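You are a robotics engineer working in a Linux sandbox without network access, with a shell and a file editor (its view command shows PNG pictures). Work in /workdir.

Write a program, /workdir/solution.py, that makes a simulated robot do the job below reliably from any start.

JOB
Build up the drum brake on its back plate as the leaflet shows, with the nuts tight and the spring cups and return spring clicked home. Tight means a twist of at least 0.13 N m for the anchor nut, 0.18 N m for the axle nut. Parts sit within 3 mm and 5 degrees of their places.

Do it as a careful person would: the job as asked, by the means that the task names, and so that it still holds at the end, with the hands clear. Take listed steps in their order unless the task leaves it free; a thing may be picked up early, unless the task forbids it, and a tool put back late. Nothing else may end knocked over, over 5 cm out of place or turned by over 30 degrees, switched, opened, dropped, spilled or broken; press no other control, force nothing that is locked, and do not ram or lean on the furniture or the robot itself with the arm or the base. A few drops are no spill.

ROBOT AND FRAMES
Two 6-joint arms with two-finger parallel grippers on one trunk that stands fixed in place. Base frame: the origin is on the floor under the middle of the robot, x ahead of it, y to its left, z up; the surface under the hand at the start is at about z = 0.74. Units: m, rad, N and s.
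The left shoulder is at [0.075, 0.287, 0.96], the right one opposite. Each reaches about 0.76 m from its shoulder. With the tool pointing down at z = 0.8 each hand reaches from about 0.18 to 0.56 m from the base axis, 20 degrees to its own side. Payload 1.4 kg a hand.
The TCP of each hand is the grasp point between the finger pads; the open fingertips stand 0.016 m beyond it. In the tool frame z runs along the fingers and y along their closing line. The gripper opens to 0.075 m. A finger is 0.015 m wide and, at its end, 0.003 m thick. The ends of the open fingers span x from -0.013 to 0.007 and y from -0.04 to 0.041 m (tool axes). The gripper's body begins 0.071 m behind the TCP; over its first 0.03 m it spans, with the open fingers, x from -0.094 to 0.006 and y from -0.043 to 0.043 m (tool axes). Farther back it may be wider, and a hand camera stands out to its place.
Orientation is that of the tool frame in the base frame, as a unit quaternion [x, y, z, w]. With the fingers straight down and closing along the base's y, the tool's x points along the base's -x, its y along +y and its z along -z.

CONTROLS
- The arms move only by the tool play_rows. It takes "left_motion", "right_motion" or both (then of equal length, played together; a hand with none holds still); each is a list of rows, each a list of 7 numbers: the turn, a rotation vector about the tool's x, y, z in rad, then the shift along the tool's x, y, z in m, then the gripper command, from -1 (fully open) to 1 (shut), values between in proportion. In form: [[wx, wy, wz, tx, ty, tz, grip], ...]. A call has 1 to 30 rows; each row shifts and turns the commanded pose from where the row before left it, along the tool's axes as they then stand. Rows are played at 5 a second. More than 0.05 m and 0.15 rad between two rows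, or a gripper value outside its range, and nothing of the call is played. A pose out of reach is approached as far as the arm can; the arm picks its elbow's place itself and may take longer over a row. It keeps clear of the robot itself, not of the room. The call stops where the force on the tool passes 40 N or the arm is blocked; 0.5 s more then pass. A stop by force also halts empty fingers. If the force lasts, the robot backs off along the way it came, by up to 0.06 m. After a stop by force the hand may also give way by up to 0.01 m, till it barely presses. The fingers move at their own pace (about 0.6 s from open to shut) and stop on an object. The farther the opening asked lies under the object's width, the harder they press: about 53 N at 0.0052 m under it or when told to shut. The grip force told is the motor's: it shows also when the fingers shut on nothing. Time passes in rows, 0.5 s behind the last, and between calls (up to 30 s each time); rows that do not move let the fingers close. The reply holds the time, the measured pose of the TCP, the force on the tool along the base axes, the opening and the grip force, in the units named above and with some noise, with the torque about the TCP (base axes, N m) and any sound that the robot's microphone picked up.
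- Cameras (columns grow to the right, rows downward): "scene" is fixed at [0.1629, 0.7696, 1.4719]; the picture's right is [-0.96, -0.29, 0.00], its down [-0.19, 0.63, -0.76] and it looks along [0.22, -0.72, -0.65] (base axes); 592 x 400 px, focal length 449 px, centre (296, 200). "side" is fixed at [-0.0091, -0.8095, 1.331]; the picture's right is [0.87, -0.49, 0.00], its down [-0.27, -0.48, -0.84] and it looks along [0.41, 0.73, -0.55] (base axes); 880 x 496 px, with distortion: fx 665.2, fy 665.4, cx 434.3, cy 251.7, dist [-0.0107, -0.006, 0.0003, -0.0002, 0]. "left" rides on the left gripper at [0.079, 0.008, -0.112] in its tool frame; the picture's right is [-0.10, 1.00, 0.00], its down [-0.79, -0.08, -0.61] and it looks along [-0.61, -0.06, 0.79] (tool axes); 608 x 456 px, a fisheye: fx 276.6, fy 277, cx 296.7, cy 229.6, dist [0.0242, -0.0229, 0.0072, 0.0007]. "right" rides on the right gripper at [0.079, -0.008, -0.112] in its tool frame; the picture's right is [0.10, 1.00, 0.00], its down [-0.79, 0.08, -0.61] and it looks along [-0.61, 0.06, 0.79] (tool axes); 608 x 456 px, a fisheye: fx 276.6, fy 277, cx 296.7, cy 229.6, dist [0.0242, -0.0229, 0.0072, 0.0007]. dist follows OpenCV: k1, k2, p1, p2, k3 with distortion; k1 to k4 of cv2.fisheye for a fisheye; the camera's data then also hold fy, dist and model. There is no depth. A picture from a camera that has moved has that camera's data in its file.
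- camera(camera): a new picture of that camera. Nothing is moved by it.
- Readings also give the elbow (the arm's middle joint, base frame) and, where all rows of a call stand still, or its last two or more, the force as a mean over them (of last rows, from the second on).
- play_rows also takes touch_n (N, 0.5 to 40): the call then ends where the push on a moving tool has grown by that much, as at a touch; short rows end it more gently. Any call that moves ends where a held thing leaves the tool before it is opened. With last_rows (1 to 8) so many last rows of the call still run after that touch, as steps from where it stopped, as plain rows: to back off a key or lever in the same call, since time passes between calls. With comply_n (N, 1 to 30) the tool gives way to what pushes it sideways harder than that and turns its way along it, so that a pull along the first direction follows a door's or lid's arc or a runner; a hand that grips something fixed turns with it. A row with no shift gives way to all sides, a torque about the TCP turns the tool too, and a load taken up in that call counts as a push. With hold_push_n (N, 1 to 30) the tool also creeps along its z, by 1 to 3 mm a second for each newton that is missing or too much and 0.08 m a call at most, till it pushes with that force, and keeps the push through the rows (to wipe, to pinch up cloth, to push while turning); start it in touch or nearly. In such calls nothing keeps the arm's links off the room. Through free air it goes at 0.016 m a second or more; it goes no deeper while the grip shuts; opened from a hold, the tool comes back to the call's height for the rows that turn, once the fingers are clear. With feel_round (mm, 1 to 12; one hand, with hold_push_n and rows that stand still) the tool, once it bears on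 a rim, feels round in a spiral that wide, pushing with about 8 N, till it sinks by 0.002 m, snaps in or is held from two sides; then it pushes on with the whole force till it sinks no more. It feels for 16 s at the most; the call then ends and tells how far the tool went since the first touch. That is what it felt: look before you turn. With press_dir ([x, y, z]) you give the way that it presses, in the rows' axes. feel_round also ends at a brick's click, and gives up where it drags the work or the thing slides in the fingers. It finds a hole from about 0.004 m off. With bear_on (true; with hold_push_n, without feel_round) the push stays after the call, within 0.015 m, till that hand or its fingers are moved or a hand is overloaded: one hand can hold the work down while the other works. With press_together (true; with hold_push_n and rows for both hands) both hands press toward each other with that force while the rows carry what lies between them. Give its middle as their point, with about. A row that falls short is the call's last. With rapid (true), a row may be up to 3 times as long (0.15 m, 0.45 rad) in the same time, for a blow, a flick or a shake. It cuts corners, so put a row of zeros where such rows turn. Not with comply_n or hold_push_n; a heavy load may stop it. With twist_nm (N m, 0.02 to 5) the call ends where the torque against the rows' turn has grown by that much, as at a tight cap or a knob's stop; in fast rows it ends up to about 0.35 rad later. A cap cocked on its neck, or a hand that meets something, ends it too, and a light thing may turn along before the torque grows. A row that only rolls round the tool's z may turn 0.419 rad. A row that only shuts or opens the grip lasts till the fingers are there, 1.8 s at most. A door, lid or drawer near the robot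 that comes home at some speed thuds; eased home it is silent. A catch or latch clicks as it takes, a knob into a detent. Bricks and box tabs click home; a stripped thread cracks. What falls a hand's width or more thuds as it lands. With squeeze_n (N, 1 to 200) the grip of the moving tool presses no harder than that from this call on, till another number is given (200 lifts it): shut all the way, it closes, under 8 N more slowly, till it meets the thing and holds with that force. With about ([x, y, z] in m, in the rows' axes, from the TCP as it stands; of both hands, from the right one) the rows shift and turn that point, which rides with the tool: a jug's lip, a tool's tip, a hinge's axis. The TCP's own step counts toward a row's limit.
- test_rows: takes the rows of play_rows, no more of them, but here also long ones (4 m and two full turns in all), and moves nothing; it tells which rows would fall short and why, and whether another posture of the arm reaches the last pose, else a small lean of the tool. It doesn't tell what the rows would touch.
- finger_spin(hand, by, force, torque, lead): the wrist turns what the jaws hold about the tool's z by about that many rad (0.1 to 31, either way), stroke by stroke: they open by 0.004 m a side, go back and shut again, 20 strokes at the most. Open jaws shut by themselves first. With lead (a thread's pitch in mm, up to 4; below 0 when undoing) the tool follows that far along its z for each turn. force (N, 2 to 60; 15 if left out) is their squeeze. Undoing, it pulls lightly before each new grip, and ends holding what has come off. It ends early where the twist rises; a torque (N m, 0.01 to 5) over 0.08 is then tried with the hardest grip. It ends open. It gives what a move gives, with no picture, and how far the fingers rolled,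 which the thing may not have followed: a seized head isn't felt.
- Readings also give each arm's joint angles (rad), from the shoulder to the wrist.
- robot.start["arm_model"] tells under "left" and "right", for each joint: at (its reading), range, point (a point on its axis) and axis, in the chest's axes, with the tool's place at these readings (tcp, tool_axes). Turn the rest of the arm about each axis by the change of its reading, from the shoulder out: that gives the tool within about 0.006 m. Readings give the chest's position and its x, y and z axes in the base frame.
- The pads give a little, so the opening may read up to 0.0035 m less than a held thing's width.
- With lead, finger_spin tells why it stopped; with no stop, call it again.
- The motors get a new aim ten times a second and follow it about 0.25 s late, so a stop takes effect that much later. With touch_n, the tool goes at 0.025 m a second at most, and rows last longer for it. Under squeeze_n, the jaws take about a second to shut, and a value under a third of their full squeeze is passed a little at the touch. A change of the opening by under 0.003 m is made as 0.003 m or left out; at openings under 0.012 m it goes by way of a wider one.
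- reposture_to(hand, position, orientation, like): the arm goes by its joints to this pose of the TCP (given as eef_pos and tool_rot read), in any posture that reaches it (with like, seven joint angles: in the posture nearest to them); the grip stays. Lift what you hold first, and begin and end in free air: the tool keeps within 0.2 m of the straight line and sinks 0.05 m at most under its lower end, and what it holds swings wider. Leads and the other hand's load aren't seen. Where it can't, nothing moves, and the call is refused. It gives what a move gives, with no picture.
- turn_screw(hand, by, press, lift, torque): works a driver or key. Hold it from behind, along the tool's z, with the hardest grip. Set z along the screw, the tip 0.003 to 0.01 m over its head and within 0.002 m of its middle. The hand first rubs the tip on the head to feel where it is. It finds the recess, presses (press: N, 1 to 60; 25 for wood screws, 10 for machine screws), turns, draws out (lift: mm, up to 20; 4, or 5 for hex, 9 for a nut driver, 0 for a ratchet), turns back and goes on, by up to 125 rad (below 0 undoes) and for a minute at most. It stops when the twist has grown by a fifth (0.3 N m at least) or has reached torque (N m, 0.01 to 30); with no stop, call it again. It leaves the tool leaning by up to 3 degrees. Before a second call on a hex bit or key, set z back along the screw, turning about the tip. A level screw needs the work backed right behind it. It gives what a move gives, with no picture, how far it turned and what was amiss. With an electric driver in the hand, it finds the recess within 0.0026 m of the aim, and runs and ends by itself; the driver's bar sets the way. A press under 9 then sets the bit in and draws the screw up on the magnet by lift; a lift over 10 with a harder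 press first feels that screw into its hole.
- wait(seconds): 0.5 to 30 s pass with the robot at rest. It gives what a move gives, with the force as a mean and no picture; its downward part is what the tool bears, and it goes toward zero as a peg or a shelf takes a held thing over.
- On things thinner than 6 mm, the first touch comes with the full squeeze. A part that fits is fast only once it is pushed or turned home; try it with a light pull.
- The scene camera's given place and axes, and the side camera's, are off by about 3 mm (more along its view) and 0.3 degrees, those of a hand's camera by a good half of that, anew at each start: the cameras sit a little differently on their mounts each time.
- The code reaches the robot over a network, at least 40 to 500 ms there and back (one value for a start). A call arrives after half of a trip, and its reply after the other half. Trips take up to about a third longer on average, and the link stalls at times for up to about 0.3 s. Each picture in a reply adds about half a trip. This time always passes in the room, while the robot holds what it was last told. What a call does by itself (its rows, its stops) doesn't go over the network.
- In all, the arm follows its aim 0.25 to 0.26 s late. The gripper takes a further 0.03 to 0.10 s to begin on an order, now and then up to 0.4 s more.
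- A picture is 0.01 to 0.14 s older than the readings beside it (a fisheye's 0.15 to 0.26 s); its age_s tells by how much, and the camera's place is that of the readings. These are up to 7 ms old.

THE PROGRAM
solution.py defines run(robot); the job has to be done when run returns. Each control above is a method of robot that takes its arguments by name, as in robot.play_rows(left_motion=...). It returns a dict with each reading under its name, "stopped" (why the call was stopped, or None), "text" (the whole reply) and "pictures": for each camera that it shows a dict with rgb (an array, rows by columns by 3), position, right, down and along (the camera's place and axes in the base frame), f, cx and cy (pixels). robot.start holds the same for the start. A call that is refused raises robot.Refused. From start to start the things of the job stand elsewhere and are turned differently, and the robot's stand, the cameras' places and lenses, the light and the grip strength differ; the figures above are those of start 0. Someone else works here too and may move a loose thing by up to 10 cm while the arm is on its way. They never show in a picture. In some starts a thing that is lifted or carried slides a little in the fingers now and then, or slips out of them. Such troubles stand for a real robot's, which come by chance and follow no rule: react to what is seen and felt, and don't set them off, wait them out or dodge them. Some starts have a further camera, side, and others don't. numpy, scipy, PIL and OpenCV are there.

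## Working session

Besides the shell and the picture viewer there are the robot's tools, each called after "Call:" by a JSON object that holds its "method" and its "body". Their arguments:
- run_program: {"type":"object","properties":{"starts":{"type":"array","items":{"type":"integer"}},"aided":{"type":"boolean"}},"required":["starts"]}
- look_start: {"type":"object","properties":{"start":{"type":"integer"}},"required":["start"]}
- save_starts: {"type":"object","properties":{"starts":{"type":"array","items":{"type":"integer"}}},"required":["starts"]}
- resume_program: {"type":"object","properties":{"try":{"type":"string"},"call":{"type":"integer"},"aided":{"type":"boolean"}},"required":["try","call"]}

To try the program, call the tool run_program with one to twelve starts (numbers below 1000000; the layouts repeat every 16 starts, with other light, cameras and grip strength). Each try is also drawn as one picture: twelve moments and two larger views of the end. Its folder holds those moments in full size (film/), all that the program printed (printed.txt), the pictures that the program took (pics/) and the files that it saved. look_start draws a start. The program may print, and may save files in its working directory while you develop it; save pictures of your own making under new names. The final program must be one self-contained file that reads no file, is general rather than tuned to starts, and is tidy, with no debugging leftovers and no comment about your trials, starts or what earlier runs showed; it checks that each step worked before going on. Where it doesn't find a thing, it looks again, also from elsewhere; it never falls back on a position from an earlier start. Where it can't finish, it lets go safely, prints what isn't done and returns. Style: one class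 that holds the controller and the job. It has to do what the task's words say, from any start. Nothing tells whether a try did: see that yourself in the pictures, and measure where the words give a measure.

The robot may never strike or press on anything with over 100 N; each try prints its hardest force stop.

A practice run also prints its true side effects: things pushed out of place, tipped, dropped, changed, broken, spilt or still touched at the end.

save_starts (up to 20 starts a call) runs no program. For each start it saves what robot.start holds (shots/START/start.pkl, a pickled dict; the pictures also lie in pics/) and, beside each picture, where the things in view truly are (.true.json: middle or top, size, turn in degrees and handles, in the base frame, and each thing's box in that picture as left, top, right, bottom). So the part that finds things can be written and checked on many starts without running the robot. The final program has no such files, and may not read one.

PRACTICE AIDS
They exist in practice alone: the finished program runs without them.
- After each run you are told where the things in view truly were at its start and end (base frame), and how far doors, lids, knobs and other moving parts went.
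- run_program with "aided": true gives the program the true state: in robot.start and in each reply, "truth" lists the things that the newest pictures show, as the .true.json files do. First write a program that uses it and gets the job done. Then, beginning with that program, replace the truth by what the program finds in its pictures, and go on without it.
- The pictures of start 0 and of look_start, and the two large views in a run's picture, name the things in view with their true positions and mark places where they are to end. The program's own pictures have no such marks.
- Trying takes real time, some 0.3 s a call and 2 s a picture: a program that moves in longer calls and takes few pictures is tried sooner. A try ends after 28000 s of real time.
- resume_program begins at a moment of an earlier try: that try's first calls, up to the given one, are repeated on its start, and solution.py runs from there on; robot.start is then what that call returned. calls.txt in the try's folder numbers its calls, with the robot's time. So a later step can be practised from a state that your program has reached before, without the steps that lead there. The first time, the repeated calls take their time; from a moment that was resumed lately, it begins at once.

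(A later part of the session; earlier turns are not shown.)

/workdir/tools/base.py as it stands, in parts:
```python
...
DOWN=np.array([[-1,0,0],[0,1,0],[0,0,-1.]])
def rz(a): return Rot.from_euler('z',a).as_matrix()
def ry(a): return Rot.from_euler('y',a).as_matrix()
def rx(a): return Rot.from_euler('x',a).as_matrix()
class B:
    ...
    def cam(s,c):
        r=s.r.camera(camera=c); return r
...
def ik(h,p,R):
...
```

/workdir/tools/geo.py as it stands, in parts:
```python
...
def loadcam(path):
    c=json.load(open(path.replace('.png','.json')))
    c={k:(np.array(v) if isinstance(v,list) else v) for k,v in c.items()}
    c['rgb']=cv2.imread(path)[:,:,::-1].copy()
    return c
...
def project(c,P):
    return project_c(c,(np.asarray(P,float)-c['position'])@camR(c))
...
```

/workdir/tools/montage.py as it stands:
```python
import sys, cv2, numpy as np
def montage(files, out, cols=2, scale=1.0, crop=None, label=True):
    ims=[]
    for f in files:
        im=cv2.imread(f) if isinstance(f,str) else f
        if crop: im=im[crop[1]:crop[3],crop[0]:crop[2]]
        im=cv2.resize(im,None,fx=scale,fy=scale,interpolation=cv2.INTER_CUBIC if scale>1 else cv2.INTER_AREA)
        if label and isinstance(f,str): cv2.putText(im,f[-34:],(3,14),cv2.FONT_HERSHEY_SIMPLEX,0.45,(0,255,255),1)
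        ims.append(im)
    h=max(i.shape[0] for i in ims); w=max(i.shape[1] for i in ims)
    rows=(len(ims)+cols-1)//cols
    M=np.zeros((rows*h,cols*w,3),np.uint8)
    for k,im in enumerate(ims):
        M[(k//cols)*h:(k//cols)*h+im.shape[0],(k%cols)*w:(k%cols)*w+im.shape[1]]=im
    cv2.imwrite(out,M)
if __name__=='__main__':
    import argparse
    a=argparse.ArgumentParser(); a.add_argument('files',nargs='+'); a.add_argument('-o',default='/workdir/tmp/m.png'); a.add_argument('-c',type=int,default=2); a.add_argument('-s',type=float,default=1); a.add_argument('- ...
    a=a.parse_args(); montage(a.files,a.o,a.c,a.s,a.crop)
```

View /workdir/tmp/m.png

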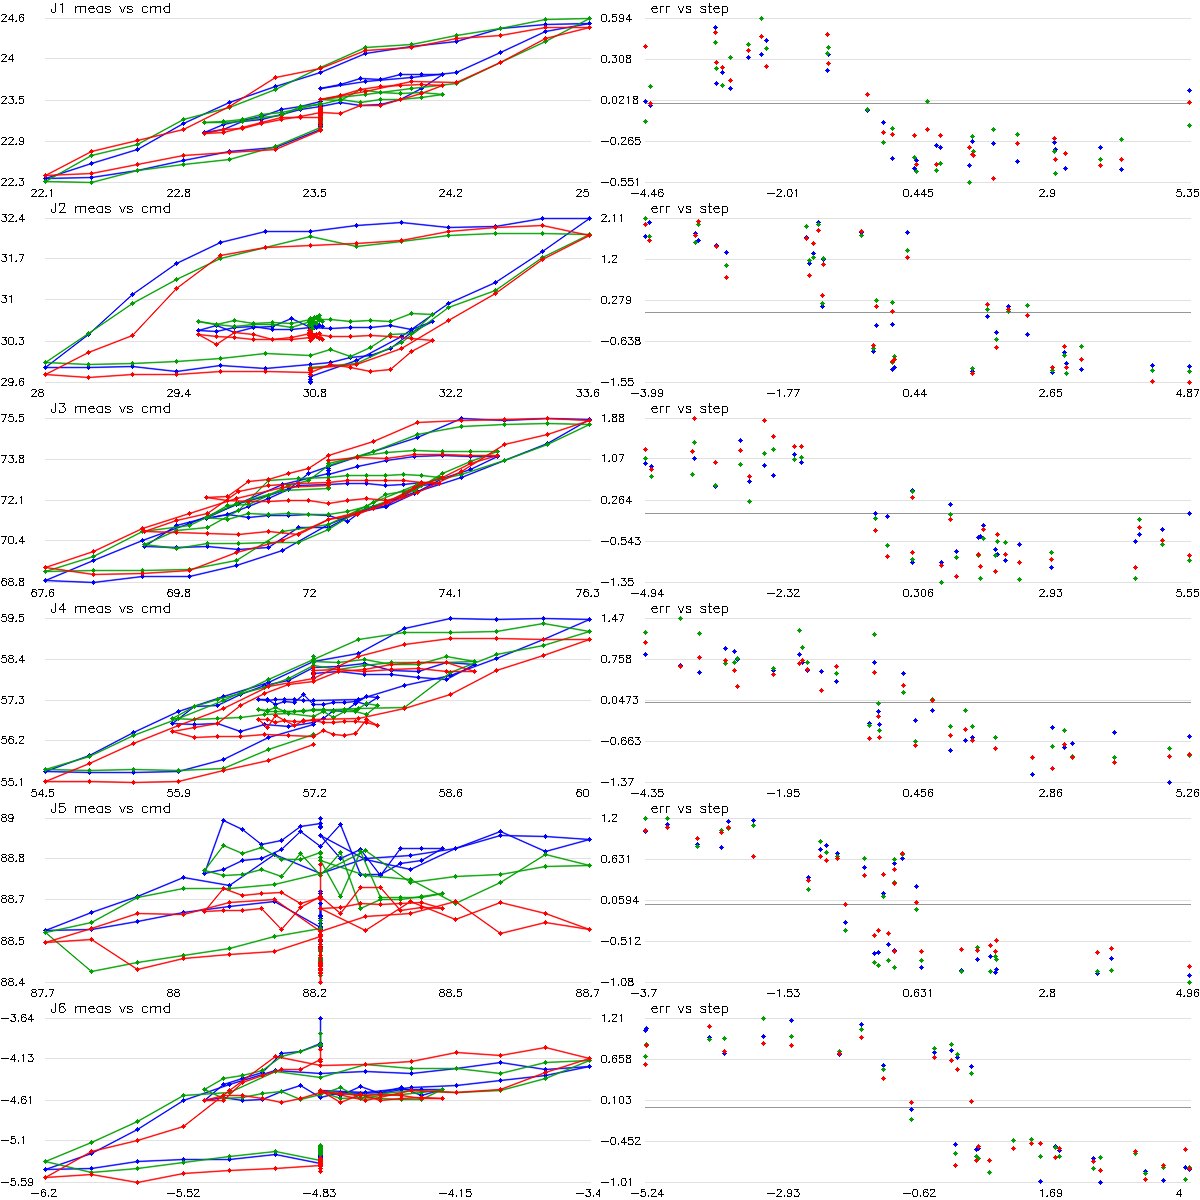

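```bash
cd /workdir
cat tools/base.py > solution.py; cat >> solution.py <<'E'
def run(robot):
    b=B(robot); L=[]; rng=np.random.default_rng(1)
    T=robot.start['truth']; T=T['things'] if isinstance(T,dict) else T
    sp=[t['centre'] for t in T if t['name']=='blue steady spring']
    pc=np.array([max(sp,key=lambda c:c[1])[0]-0.025,np.mean([c[1] for c in sp])-0.005])
    def go(h,p,R):
        p0,R0=b.cmd[h]; w=Rot.from_matrix(R0.T@R).as_rotvec()
        if any(ik(h,p0+(np.array(p)-p0)*t,R0@Rot.from_rotvec(w*t).as_matrix()) is None for t in np.linspace(0.1,1,10)): L.append(('skip',h,p)); return False
        b.go(h,p,R,step=0.045,turn=0.14,hold=1,quiet=True); return True
    def shot(h,tag):
        r=b.cam(h); L.append((tag,h,b.cmd[h],{k:v for k,v in b.last.items() if k not in('pictures','text','truth')},r['pictures'][h]['position']))
    go('left',[0.3,0.3,0.98],DOWN); go('right',[0.3,-0.3,0.98],DOWN)
    if pc[0]<0.42:
        go('right',[0.28,-0.13,0.98],rz(1.45)@rx(0)@ry(-0.5)@DOWN)
        for a,g in ((0,-1),(0,1),(0.8,-1),(1.3,-1),(-0.8,-1),(-1.57,-1),(-1.57,1),(-2.2,-1)):
            b.g['left']=g
            if go('left',[0.27,0.10,0.95],rz(a)@DOWN): shot('right','hand'); shot('left','handself')
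        b.g['left']=-1
        go('left',[0.3,0.3,0.98],rz(-1)@DOWN);go('left',[0.3,0.3,0.98],DOWN); go('right',[0.3,-0.3,0.98],DOWN)
    for h,sg in(('left',1),('right',-1)):
        base=np.array([0.06,0.3*sg])
        def pose(xy,z,tilt,roll):
            az=np.arctan2(*(np.array(xy)-base)[::-1]); return np.array([*xy,z]),rz(az+roll)@ry(-np.radians(tilt))@DOWN
        for dx,dy,z,tilt,roll in ((-.12,.3,.9,0,0),(-.12,.3,.85,0,1.2),(-.12,.3,.85,0,-1.2),(-.1,.23,.84,10,0),(0,.23,.84,15,-.5),(0,.35,.84,15,.6),(.1,.33,.85,30,0),(.1,.23,.85,30,0),(.05,.25,.93,30,0),
             (0,.12,.96,15,0),(0,.04,.95,22,0),(-.06,.02,.95,12,0.5),(-.06,.02,.95,12,-0.5),(.07,0.03,.97,35,0),(-.08,.0,.94,8,0),(-.08,.02,.86,5,0),(-.09,.03,.86,0,-1.0*sg),(-.09,.03,.86,0,1.0*sg),(-.06,.09,.85,15,0),(0.02,.1,.85,20,0),(0.0,.2,.9,20,0)):
            p,R=pose(pc+[dx,dy*sg],z,tilt,roll)
            if go(h,p,R): shot(h,'map')
        go(h,[0.3,0.3*sg,0.98],DOWN)
    pickle.dump(L,open('log.pkl','wb')); print([l for l in L if l[0]=='skip'])
E
```

```text
(no output)
```

Call:
{"method": "run_program", "body": {"starts": [0,16,1,3], "aided": true}}

```text
start 0: the program ran to its end; ended at 152 s after 116 calls; force stops 0; side effects: none; picture: runs/006_start0/film.png
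truly, at the start (base frame, m): anchor bush middle [0.504, 0.201, 0.762], turned -19.0 degrees; left trailer brakeshoe middle [0.464, 0.313, 0.769], turned -90.0 degrees; cam roller middle [0.361, 0.126, 0.751], turned 5.0 degrees; blue steady spring middle [0.43, 0.175, 0.759], turned -90.0 degrees; anchor bush middle [0.513, -0.274, 0.762], turned 94.0 degrees; right trailer brakeshoe middle [0.465, -0.363, 0.769], turned -90.0 degrees; cam roller middle [0.548, -0.254, 0.759], turned 8.0 degrees; blue steady spring middle [0.43, -0.225, 0.759], turned -90.0 degrees; flanged cam bush middle [0.441, 0.405, 0.75], turned -48.0 degrees; brake camshaft middle [0.465, 0.27, 0.777], turned -90.0 degrees; anchor link middle [0.322, 0.193, 0.762], turned -90.0 degrees; alloy hub middle [0.274, -0.383, 0.778], turned -166.0 degrees; black axle washer middle [0.295, -0.24, 0.762], turned -90.0 degrees; spring cup middle [0.295, 0.355, 0.756], turned 170.0 degrees; anchor nut middle [0.231, -0.068, 0.745], turned -168.0 degrees; spring cup middle [0.52, -0.161, 0.744], turned 62.0 degrees
truly, at the end (base frame, m): anchor bush middle [0.504, 0.201, 0.762], turned -19.0 degrees; left trailer brakeshoe middle [0.464, 0.313, 0.769], turned -90.0 degrees; cam roller middle [0.361, 0.126, 0.751], turned 5.0 degrees; blue steady spring middle [0.43, 0.175, 0.759], turned -90.0 degrees; anchor bush middle [0.513, -0.274, 0.762], turned 94.0 degrees; right trailer brakeshoe middle [0.465, -0.363, 0.769], turned -90.0 degrees; cam roller middle [0.548, -0.254, 0.759], turned 8.0 degrees; blue steady spring middle [0.43, -0.225, 0.759], turned -90.0 degrees; flanged cam bush middle [0.441, 0.405, 0.75], turned -48.0 degrees; brake camshaft middle [0.465, 0.27, 0.777], turned -90.0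 degrees; anchor link middle [0.322, 0.193, 0.762], turned -90.0 degrees; alloy hub middle [0.274, -0.383, 0.778], turned -166.0 degrees; black axle washer middle [0.295, -0.24, 0.762], turned -90.0 degrees; spring cup middle [0.295, 0.355, 0.756], turned 170.0 degrees; anchor nut middle [0.231, -0.068, 0.745], turned -168.0 degrees; spring cup middle [0.52, -0.161, 0.744], turned 62.0 degrees
[]

start 16: the program ran to its end; ended at 137 s after 116 calls; force stops 0; side effects: none; picture: runs/006_start16/film.png
truly, at the start (base frame, m): anchor bush middle [0.504, 0.201, 0.762], turned -19.0 degrees; left trailer brakeshoe middle [0.464, 0.313, 0.769], turned -90.0 degrees; cam roller middle [0.361, 0.126, 0.751], turned 5.0 degrees; blue steady spring middle [0.43, 0.175, 0.759], turned -90.0 degrees; anchor bush middle [0.513, -0.274, 0.762], turned 94.0 degrees; right trailer brakeshoe middle [0.465, -0.363, 0.769], turned -90.0 degrees; cam roller middle [0.548, -0.254, 0.759], turned 8.0 degrees; blue steady spring middle [0.43, -0.225, 0.759], turned -90.0 degrees; flanged cam bush middle [0.441, 0.405, 0.75], turned -48.0 degrees; brake camshaft middle [0.465, 0.27, 0.777], turned -90.0 degrees; anchor link middle [0.322, 0.193, 0.762], turned -90.0 degrees; alloy hub middle [0.274, -0.383, 0.778], turned -166.0 degrees; black axle washer middle [0.295, -0.24, 0.762], turned -90.0 degrees; spring cup middle [0.295, 0.355, 0.756], turned 170.0 degrees; anchor nut middle [0.231, -0.068, 0.745], turned -168.0 degrees; spring cup middle [0.52, -0.161, 0.744], turned 62.0 degrees
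truly, at the end (base frame, m): anchor bush middle [0.504, 0.201, 0.762], turned -19.0 degrees; left trailer brakeshoe middle [0.464, 0.313, 0.769], turned -90.0 degrees; cam roller middle [0.361, 0.126, 0.751], turned 5.0 degrees; blue steady spring middle [0.43, 0.175, 0.759], turned -90.0 degrees; anchor bush middle [0.513, -0.274, 0.762], turned 94.0 degrees; right trailer brakeshoe middle [0.465, -0.363, 0.769], turned -90.0 degrees; cam roller middle [0.548, -0.254, 0.759], turned 8.0 degrees; blue steady spring middle [0.43, -0.225, 0.759], turned -90.0 degrees; flanged cam bush middle [0.441, 0.405, 0.75], turned -48.0 degrees; brake camshaft middle [0.465, 0.27, 0.777], turned -90.0 degrees; anchor link middle [0.322, 0.193, 0.762], turned -90.0 degrees; alloy hub middle [0.274, -0.383, 0.778], turned -166.0 degrees; black axle washer middle [0.295, -0.24, 0.762], turned -90.0 degrees; spring cup middle [0.295, 0.355, 0.756], turned 170.0 degrees; anchor nut middle [0.231, -0.068, 0.745], turned -168.0 degrees; spring cup middle [0.52, -0.161, 0.744], turned 62.0 degrees
[]

start 1: the program ran to its end; ended at 105 s after 88 calls; force stops 0; side effects: none; picture: runs/006_start1/film.png
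truly, at the start (base frame, m): anchor bush middle [0.274, 0.209, 0.75], turned -126.0 degrees; left trailer brakeshoe middle [0.582, 0.321, 0.763], turned -132.0 degrees; cam roller middle [0.513, 0.123, 0.747], turned 142.0 degrees; blue steady spring middle [0.48, 0.175, 0.759], turned -90.0 degrees; anchor bush middle [0.304, -0.116, 0.75], turned 6.0 degrees; right trailer brakeshoe middle [0.515, -0.363, 0.769], turned -90.0 degrees; cam roller middle [0.261, -0.298, 0.747], turned 74.0 degrees; blue steady spring middle [0.48, -0.225, 0.759], turned -90.0 degrees; flanged cam bush middle [0.371, 0.441, 0.75], turned 110.0 degrees; brake camshaft middle [0.435, 0.399, 0.765], turned -55.0 degrees; anchor link middle [0.372, 0.193, 0.762], turned -90.0 degrees; alloy hub middle [0.345, -0.365, 0.778], turned -90.0 degrees; black axle washer middle [0.345, -0.24, 0.762], turned -90.0 degrees; spring cup middle [0.438, 0.139, 0.756], turned -113.0 degrees; anchor nut middle [0.299, 0.087, 0.745], turned 20.0 degrees; spring cup middle [0.333, -0.199, 0.756], turned 175.0 degrees
truly, at the end (base frame, m): anchor bush middle [0.274, 0.209, 0.75], turned -126.0 degrees; left trailer brakeshoe middle [0.582, 0.321, 0.763], turned -132.0 degrees; cam roller middle [0.513, 0.123, 0.747], turned 142.0 degrees; blue steady spring middle [0.48, 0.175, 0.759], turned -90.0 degrees; anchor bush middle [0.304, -0.116, 0.75], turned 6.0 degrees; right trailer brakeshoe middle [0.515, -0.363, 0.769], turned -90.0 degrees; cam roller middle [0.261, -0.298, 0.747], turned 74.0 degrees; blue steady spring middle [0.48, -0.225, 0.759], turned -90.0 degrees; flanged cam bush middle [0.371, 0.441, 0.75], turned 110.0 degrees; brake camshaft middle [0.435, 0.399, 0.765], turned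 -55.0 degrees; anchor link middle [0.372, 0.193, 0.762], turned -90.0 degrees; alloy hub middle [0.345, -0.365, 0.778], turned -90.0 degrees; black axle washer middle [0.345, -0.24, 0.762], turned -90.0 degrees; spring cup middle [0.438, 0.139, 0.756], turned -113.0 degrees; anchor nut middle [0.299, 0.087, 0.745], turned 20.0 degrees; spring cup middle [0.333, -0.199, 0.756], turned 175.0 degrees
[]

start 3: the program ran to its end; ended at 91 s after 82 calls; force stops 0; side effects: none; picture: runs/006_start3/film.png
truly, at the start (base frame, m): anchor bush middle [0.266, 0.177, 0.75], turned -144.0 degrees; left trailer brakeshoe middle [0.529, 0.269, 0.77], turned -40.0 degrees; cam roller middle [0.401, 0.21, 0.759], turned -104.0 degrees; blue steady spring middle [0.48, 0.125, 0.759], turned -90.0 degrees; anchor bush middle [0.517, -0.248, 0.762], turned -102.0 degrees; right trailer brakeshoe middle [0.503, -0.415, 0.769], turned -92.0 degrees; cam roller middle [0.586, -0.332, 0.759], turned -105.0 degrees; blue steady spring middle [0.474, -0.276, 0.759], turned -92.0 degrees; flanged cam bush middle [0.28, 0.07, 0.75], turned -28.0 degrees; brake camshaft middle [0.384, 0.354, 0.765], turned 26.0 degrees; anchor link middle [0.372, 0.143, 0.762], turned -90.0 degrees; alloy hub middle [0.334, -0.41, 0.778], turned -92.0 degrees; black axle washer middle [0.338, -0.286, 0.762], turned -92.0 degrees; spring cup middle [0.577, 0.119, 0.756], turned -174.0 degrees; anchor nut middle [0.429, 0.07, 0.748], turned -179.0 degrees; spring cup middle [0.294, -0.144, 0.744], turned 41.0 degrees
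truly, at the end (base frame, m): anchor bush middle [0.266, 0.177, 0.75], turned -144.0 degrees; left trailer brakeshoe middle [0.529, 0.269, 0.77], turned -40.0 degrees; cam roller middle [0.401, 0.21, 0.759], turned -104.0 degrees; blue steady spring middle [0.48, 0.125, 0.759], turned -90.0 degrees; anchor bush middle [0.517, -0.248, 0.762], turned -102.0 degrees; right trailer brakeshoe middle [0.503, -0.415, 0.769], turned -92.0 degrees; cam roller middle [0.586, -0.332, 0.759], turned -105.0 degrees; blue steady spring middle [0.474, -0.276, 0.759], turned -92.0 degrees; flanged cam bush middle [0.28, 0.07, 0.75], turned -28.0 degrees; brake camshaft middle [0.384, 0.354, 0.765], turned 26.0 degrees; anchor link middle [0.372, 0.143, 0.762], turned -90.0 degrees; alloy hub middle [0.334, -0.41, 0.778], turned -92.0 degrees; black axle washer middle [0.338, -0.286, 0.762], turned -92.0 degrees; spring cup middle [0.577, 0.119, 0.756], turned -174.0 degrees; anchor nut middle [0.429, 0.07, 0.748], turned -179.0 degrees; spring cup middle [0.294, -0.144, 0.744], turned 41.0 degrees
[('skip', 'left', array([ 0.395 , -0.0605,  0.95  ])), ('skip', 'left', array([ 0.395 , -0.0605,  0.95  ])), ('skip', 'left', array([ 0.375 , -0.0805,  0.94  ]))]
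```

```bash
cd /workdir; python3 - <<'E'
import sys; sys.path.insert(0,'/workdir/tools')
import glob; from montage import montage
F=sorted(glob.glob('/workdir/runs/006_start16/pics/*.png')); F=[f for f in F if '000_' not in f]
print([f[-13:-4] for f in F])
R=[f for f in F[:16] if 'right' in f]
montage([R[i] for i in (0,1,2,3,4,5)],'/workdir/tmp/m.png',3)
E
```

```text
['006_right', '/007_left', '009_right', '/010_left', '013_right', '/014_left', '016_right', '/017_left', '020_right', '/021_left', '023_right', '/024_left', '026_right', '/027_left', '030_right', '/031_left', '/037_left', '/040_left', '/042_left', '/045_left', '/047_left', '/050_left', '/052_left', '/054_left', '/057_left', '/059_left', '/061_left', '/064_left', '/066_left', '/069_left', '/071_left', '/073_left', '/076_left', '/078_left', '/081_left', '/083_left', '/085_left', '089_right', '091_right', '094_right', '096_right', '099_right', '101_right', '103_right', '106_right', '108_right', '110_right', '112_right', '115_right', '117_right', '119_right', '122_right', '124_right', '126_right', '129_right', '131_right', '133_right', '135_right']
```

View /workdir/tmp/m.png

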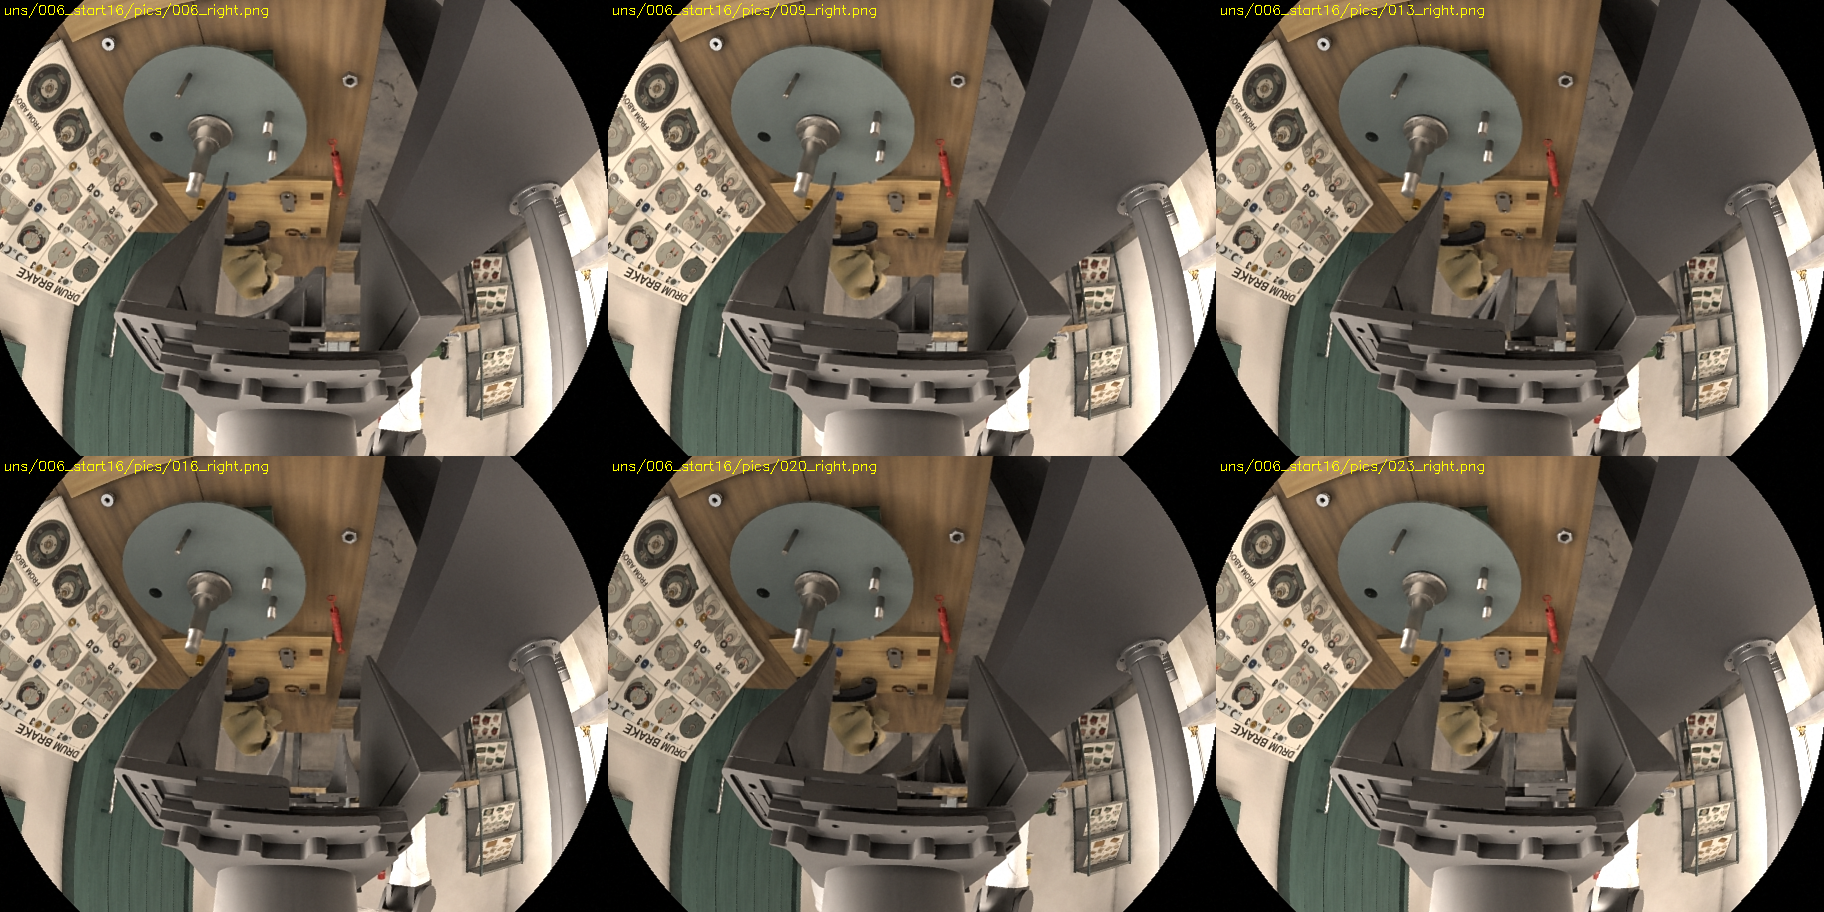

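```bash
cd /workdir; python3 tools/montage.py runs/006_start16/pics/{115,119,124,126,131,133}_right.png -c 2 -s 1.5 --crop 0 0 608 340 -o tmp/m.png
```

```text
(no output)
```

View /workdir/tmp/m.png

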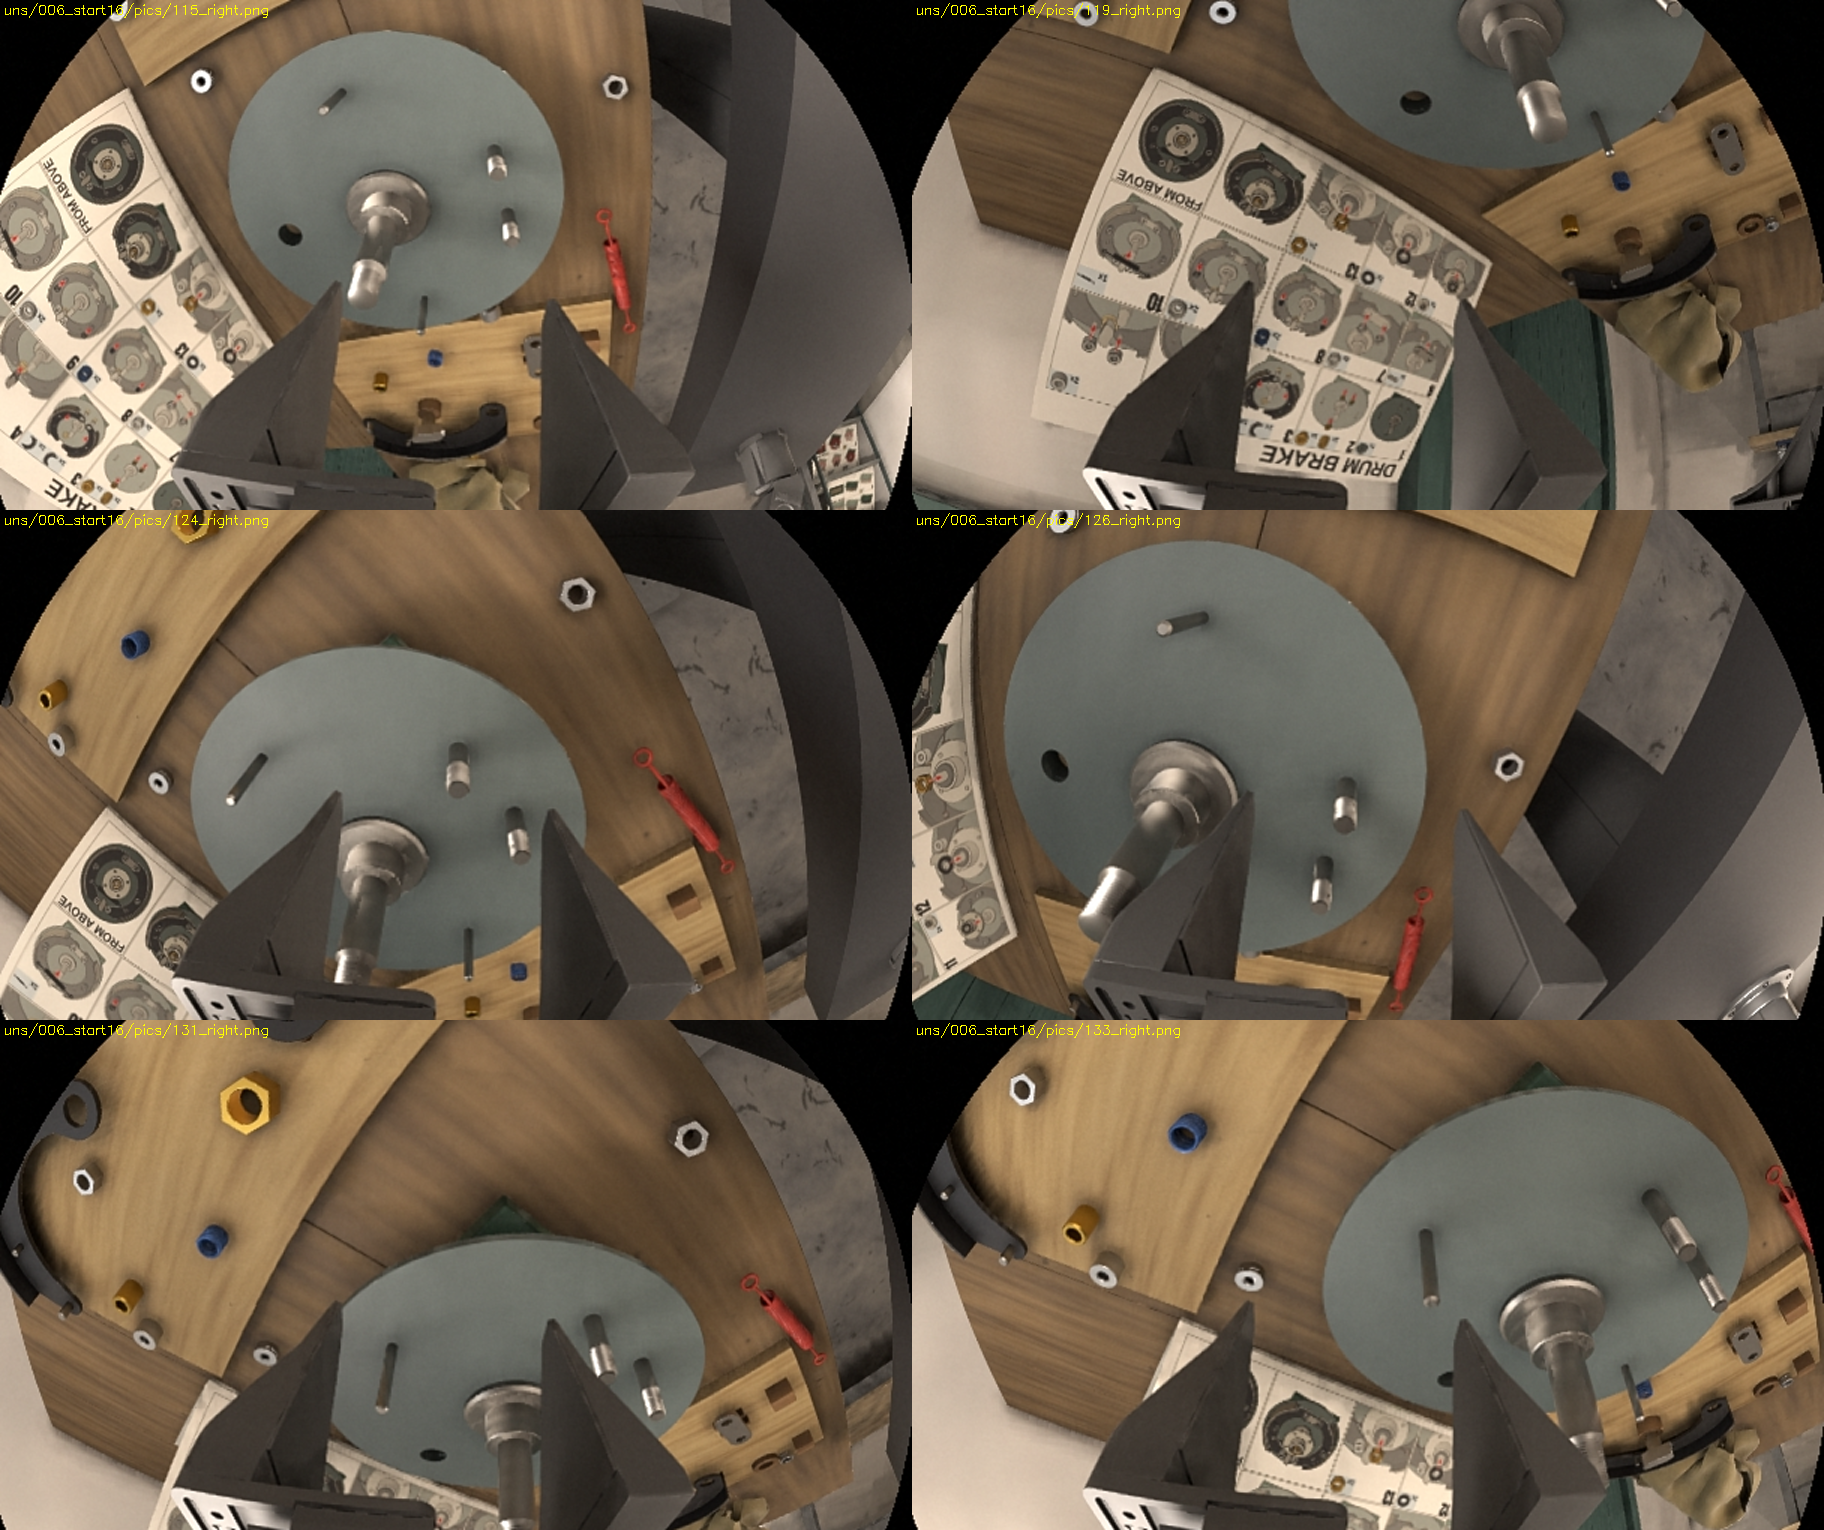

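```bash
cd /workdir; cat > tools/ba0.py <<'E'
import sys; sys.path.insert(0,'/workdir/tools')
from geo import *
import glob, scipy.sparse as sp
from scipy.sparse.linalg import spsolve
np.set_printoptions(precision=4,suppress=True,linewidth=200)
def handmask():
    m=np.zeros((456,608),np.uint8); cv2.circle(m,(297,230),296,255,-1); m[:4]=0
    cv2.fillPoly(m,[np.array([(100,310),(150,240),(222,175),(242,175),(242,305),(352,305),(355,175),(378,175),(450,240),(500,305),(450,456),(150,456)])],0)
    return m
HM=handmask()
def feats(c,z,res=0.0006):
    p=c['position']; x0,x1,y0,y1=p[0]-0.25,p[0]+0.4,p[1]-0.35,p[1]+0.35
    xs=np.arange(x1,x0,-res); ys=np.arange(y1,y0,-res); X,Y=np.meshgrid(xs,ys,indexing='ij'); P=np.stack([X,Y,np.full_like(X,z)],-1)
    uv=project(c,P).astype(np.float32); g=cv2.cvtColor(c['rgb'],cv2.COLOR_RGB2GRAY).astype(np.float32)
    g=np.log(cv2.remap(g,uv[...,0],uv[...,1],cv2.INTER_CUBIC).clip(0)+20); m=cv2.remap(HM,uv[...,0],uv[...,1],cv2.INTER_NEAREST)
    m[np.hypot(X-p[0],Y-p[1])>1.7*(p[2]-z)]=0
    g=cv2.GaussianBlur(g,(0,0),1.0); d=g-cv2.GaussianBlur(g,(0,0),12); d=d/np.sqrt(cv2.GaussianBlur(d*d,(0,0),15)+0.0004)
    im=(128+45*d).clip(0,255).astype(np.uint8); s=cv2.SIFT_create(3000,contrastThreshold=0.02,edgeThreshold=8)
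    k=s.detect(im,cv2.erode(m,np.ones((9,9)))); seen=set(); K=[]
    for a in k:
        if (a.pt) in seen or a.size>14: continue
        seen.add(a.pt); a.angle=0; K.append(a)
    K,des=s.compute(im,K); pt=np.array([a.pt for a in K]); W=np.stack([x1-pt[:,1]*res,y1-pt[:,0]*res,np.full(len(pt),z)],-1)
    return W,project(c,W),des
def run(d):
    L=[l for l in pickle.load(open(d+'/log.pkl','rb')) if l[0]!='skip']
    F=[f for f in sorted(glob.glob(d+'/pics/*.png')) if '000_' not in f]
    keep=[i for i,l in enumerate(L) if l[0]=='map']; C=[loadcam(F[i]) for i in keep]; L=[L[i] for i in keep]; F=[F[i] for i in keep]
    Fe=[feats(c,0.748) for c in C]; M=[]
    for i in range(len(C)):
        for j in range(i):
            if np.linalg.norm(C[i]['position'][:2]-C[j]['position'][:2])>0.3: continue
            D=np.linalg.norm(Fe[i][0][:,None,:2]-Fe[j][0][None,:,:2],axis=-1)<0.06
            m=cv2.BFMatcher().knnMatch(Fe[i][2],Fe[j][2],2,D.astype(np.uint8))
            m=[a[0] for a in m if len(a)==2 and a[0].distance<0.72*a[1].distance]
            if len(m)<12: continue
            a=np.array([x.queryIdx for x in m]); b=np.array([x.trainIdx for x in m])
            H,ok=cv2.findHomography(Fe[i][0][a,:2],Fe[j][0][b,:2],cv2.RANSAC,0.002)
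            if H is None or ok.sum()<12: continue
            ok=ok.ravel()>0; M+=[(i,j,*Fe[i][1][u],*Fe[j][1][v]) for u,v in zip(a[ok],b[ok])]
    M=np.array(M); print(len(C),len(M),np.bincount(np.r_[M[:,0],M[:,1]].astype(int)))
    pickle.dump((F,L,M),open(d+'/match.pkl','wb'))
if __name__=='__main__':
    for d in sys.argv[1:]: run(d)
E
time python3 tools/ba0.py runs/006_start16 runs/006_start0
```

```text
42 4314 [ 95 142  32  63 155  73  53 112 171 334 284 203 243 287 159  68   0 135  99  60 188 155  60 321 174 201 143 224 222 257 422 413 386 386 282 344 308  68 201 356 303 446]
42 4933 [162 118  45 153 232 184 168 217 384 568 494 335 419 455 271 116  26 188 156 167 375  52  35 126  46 100  58 122 196 254 448 488 404 426 271 349 265 109 247 214 147 276]
real	1m16.186s
user	1m21.439s
sys	0m2.502s
```

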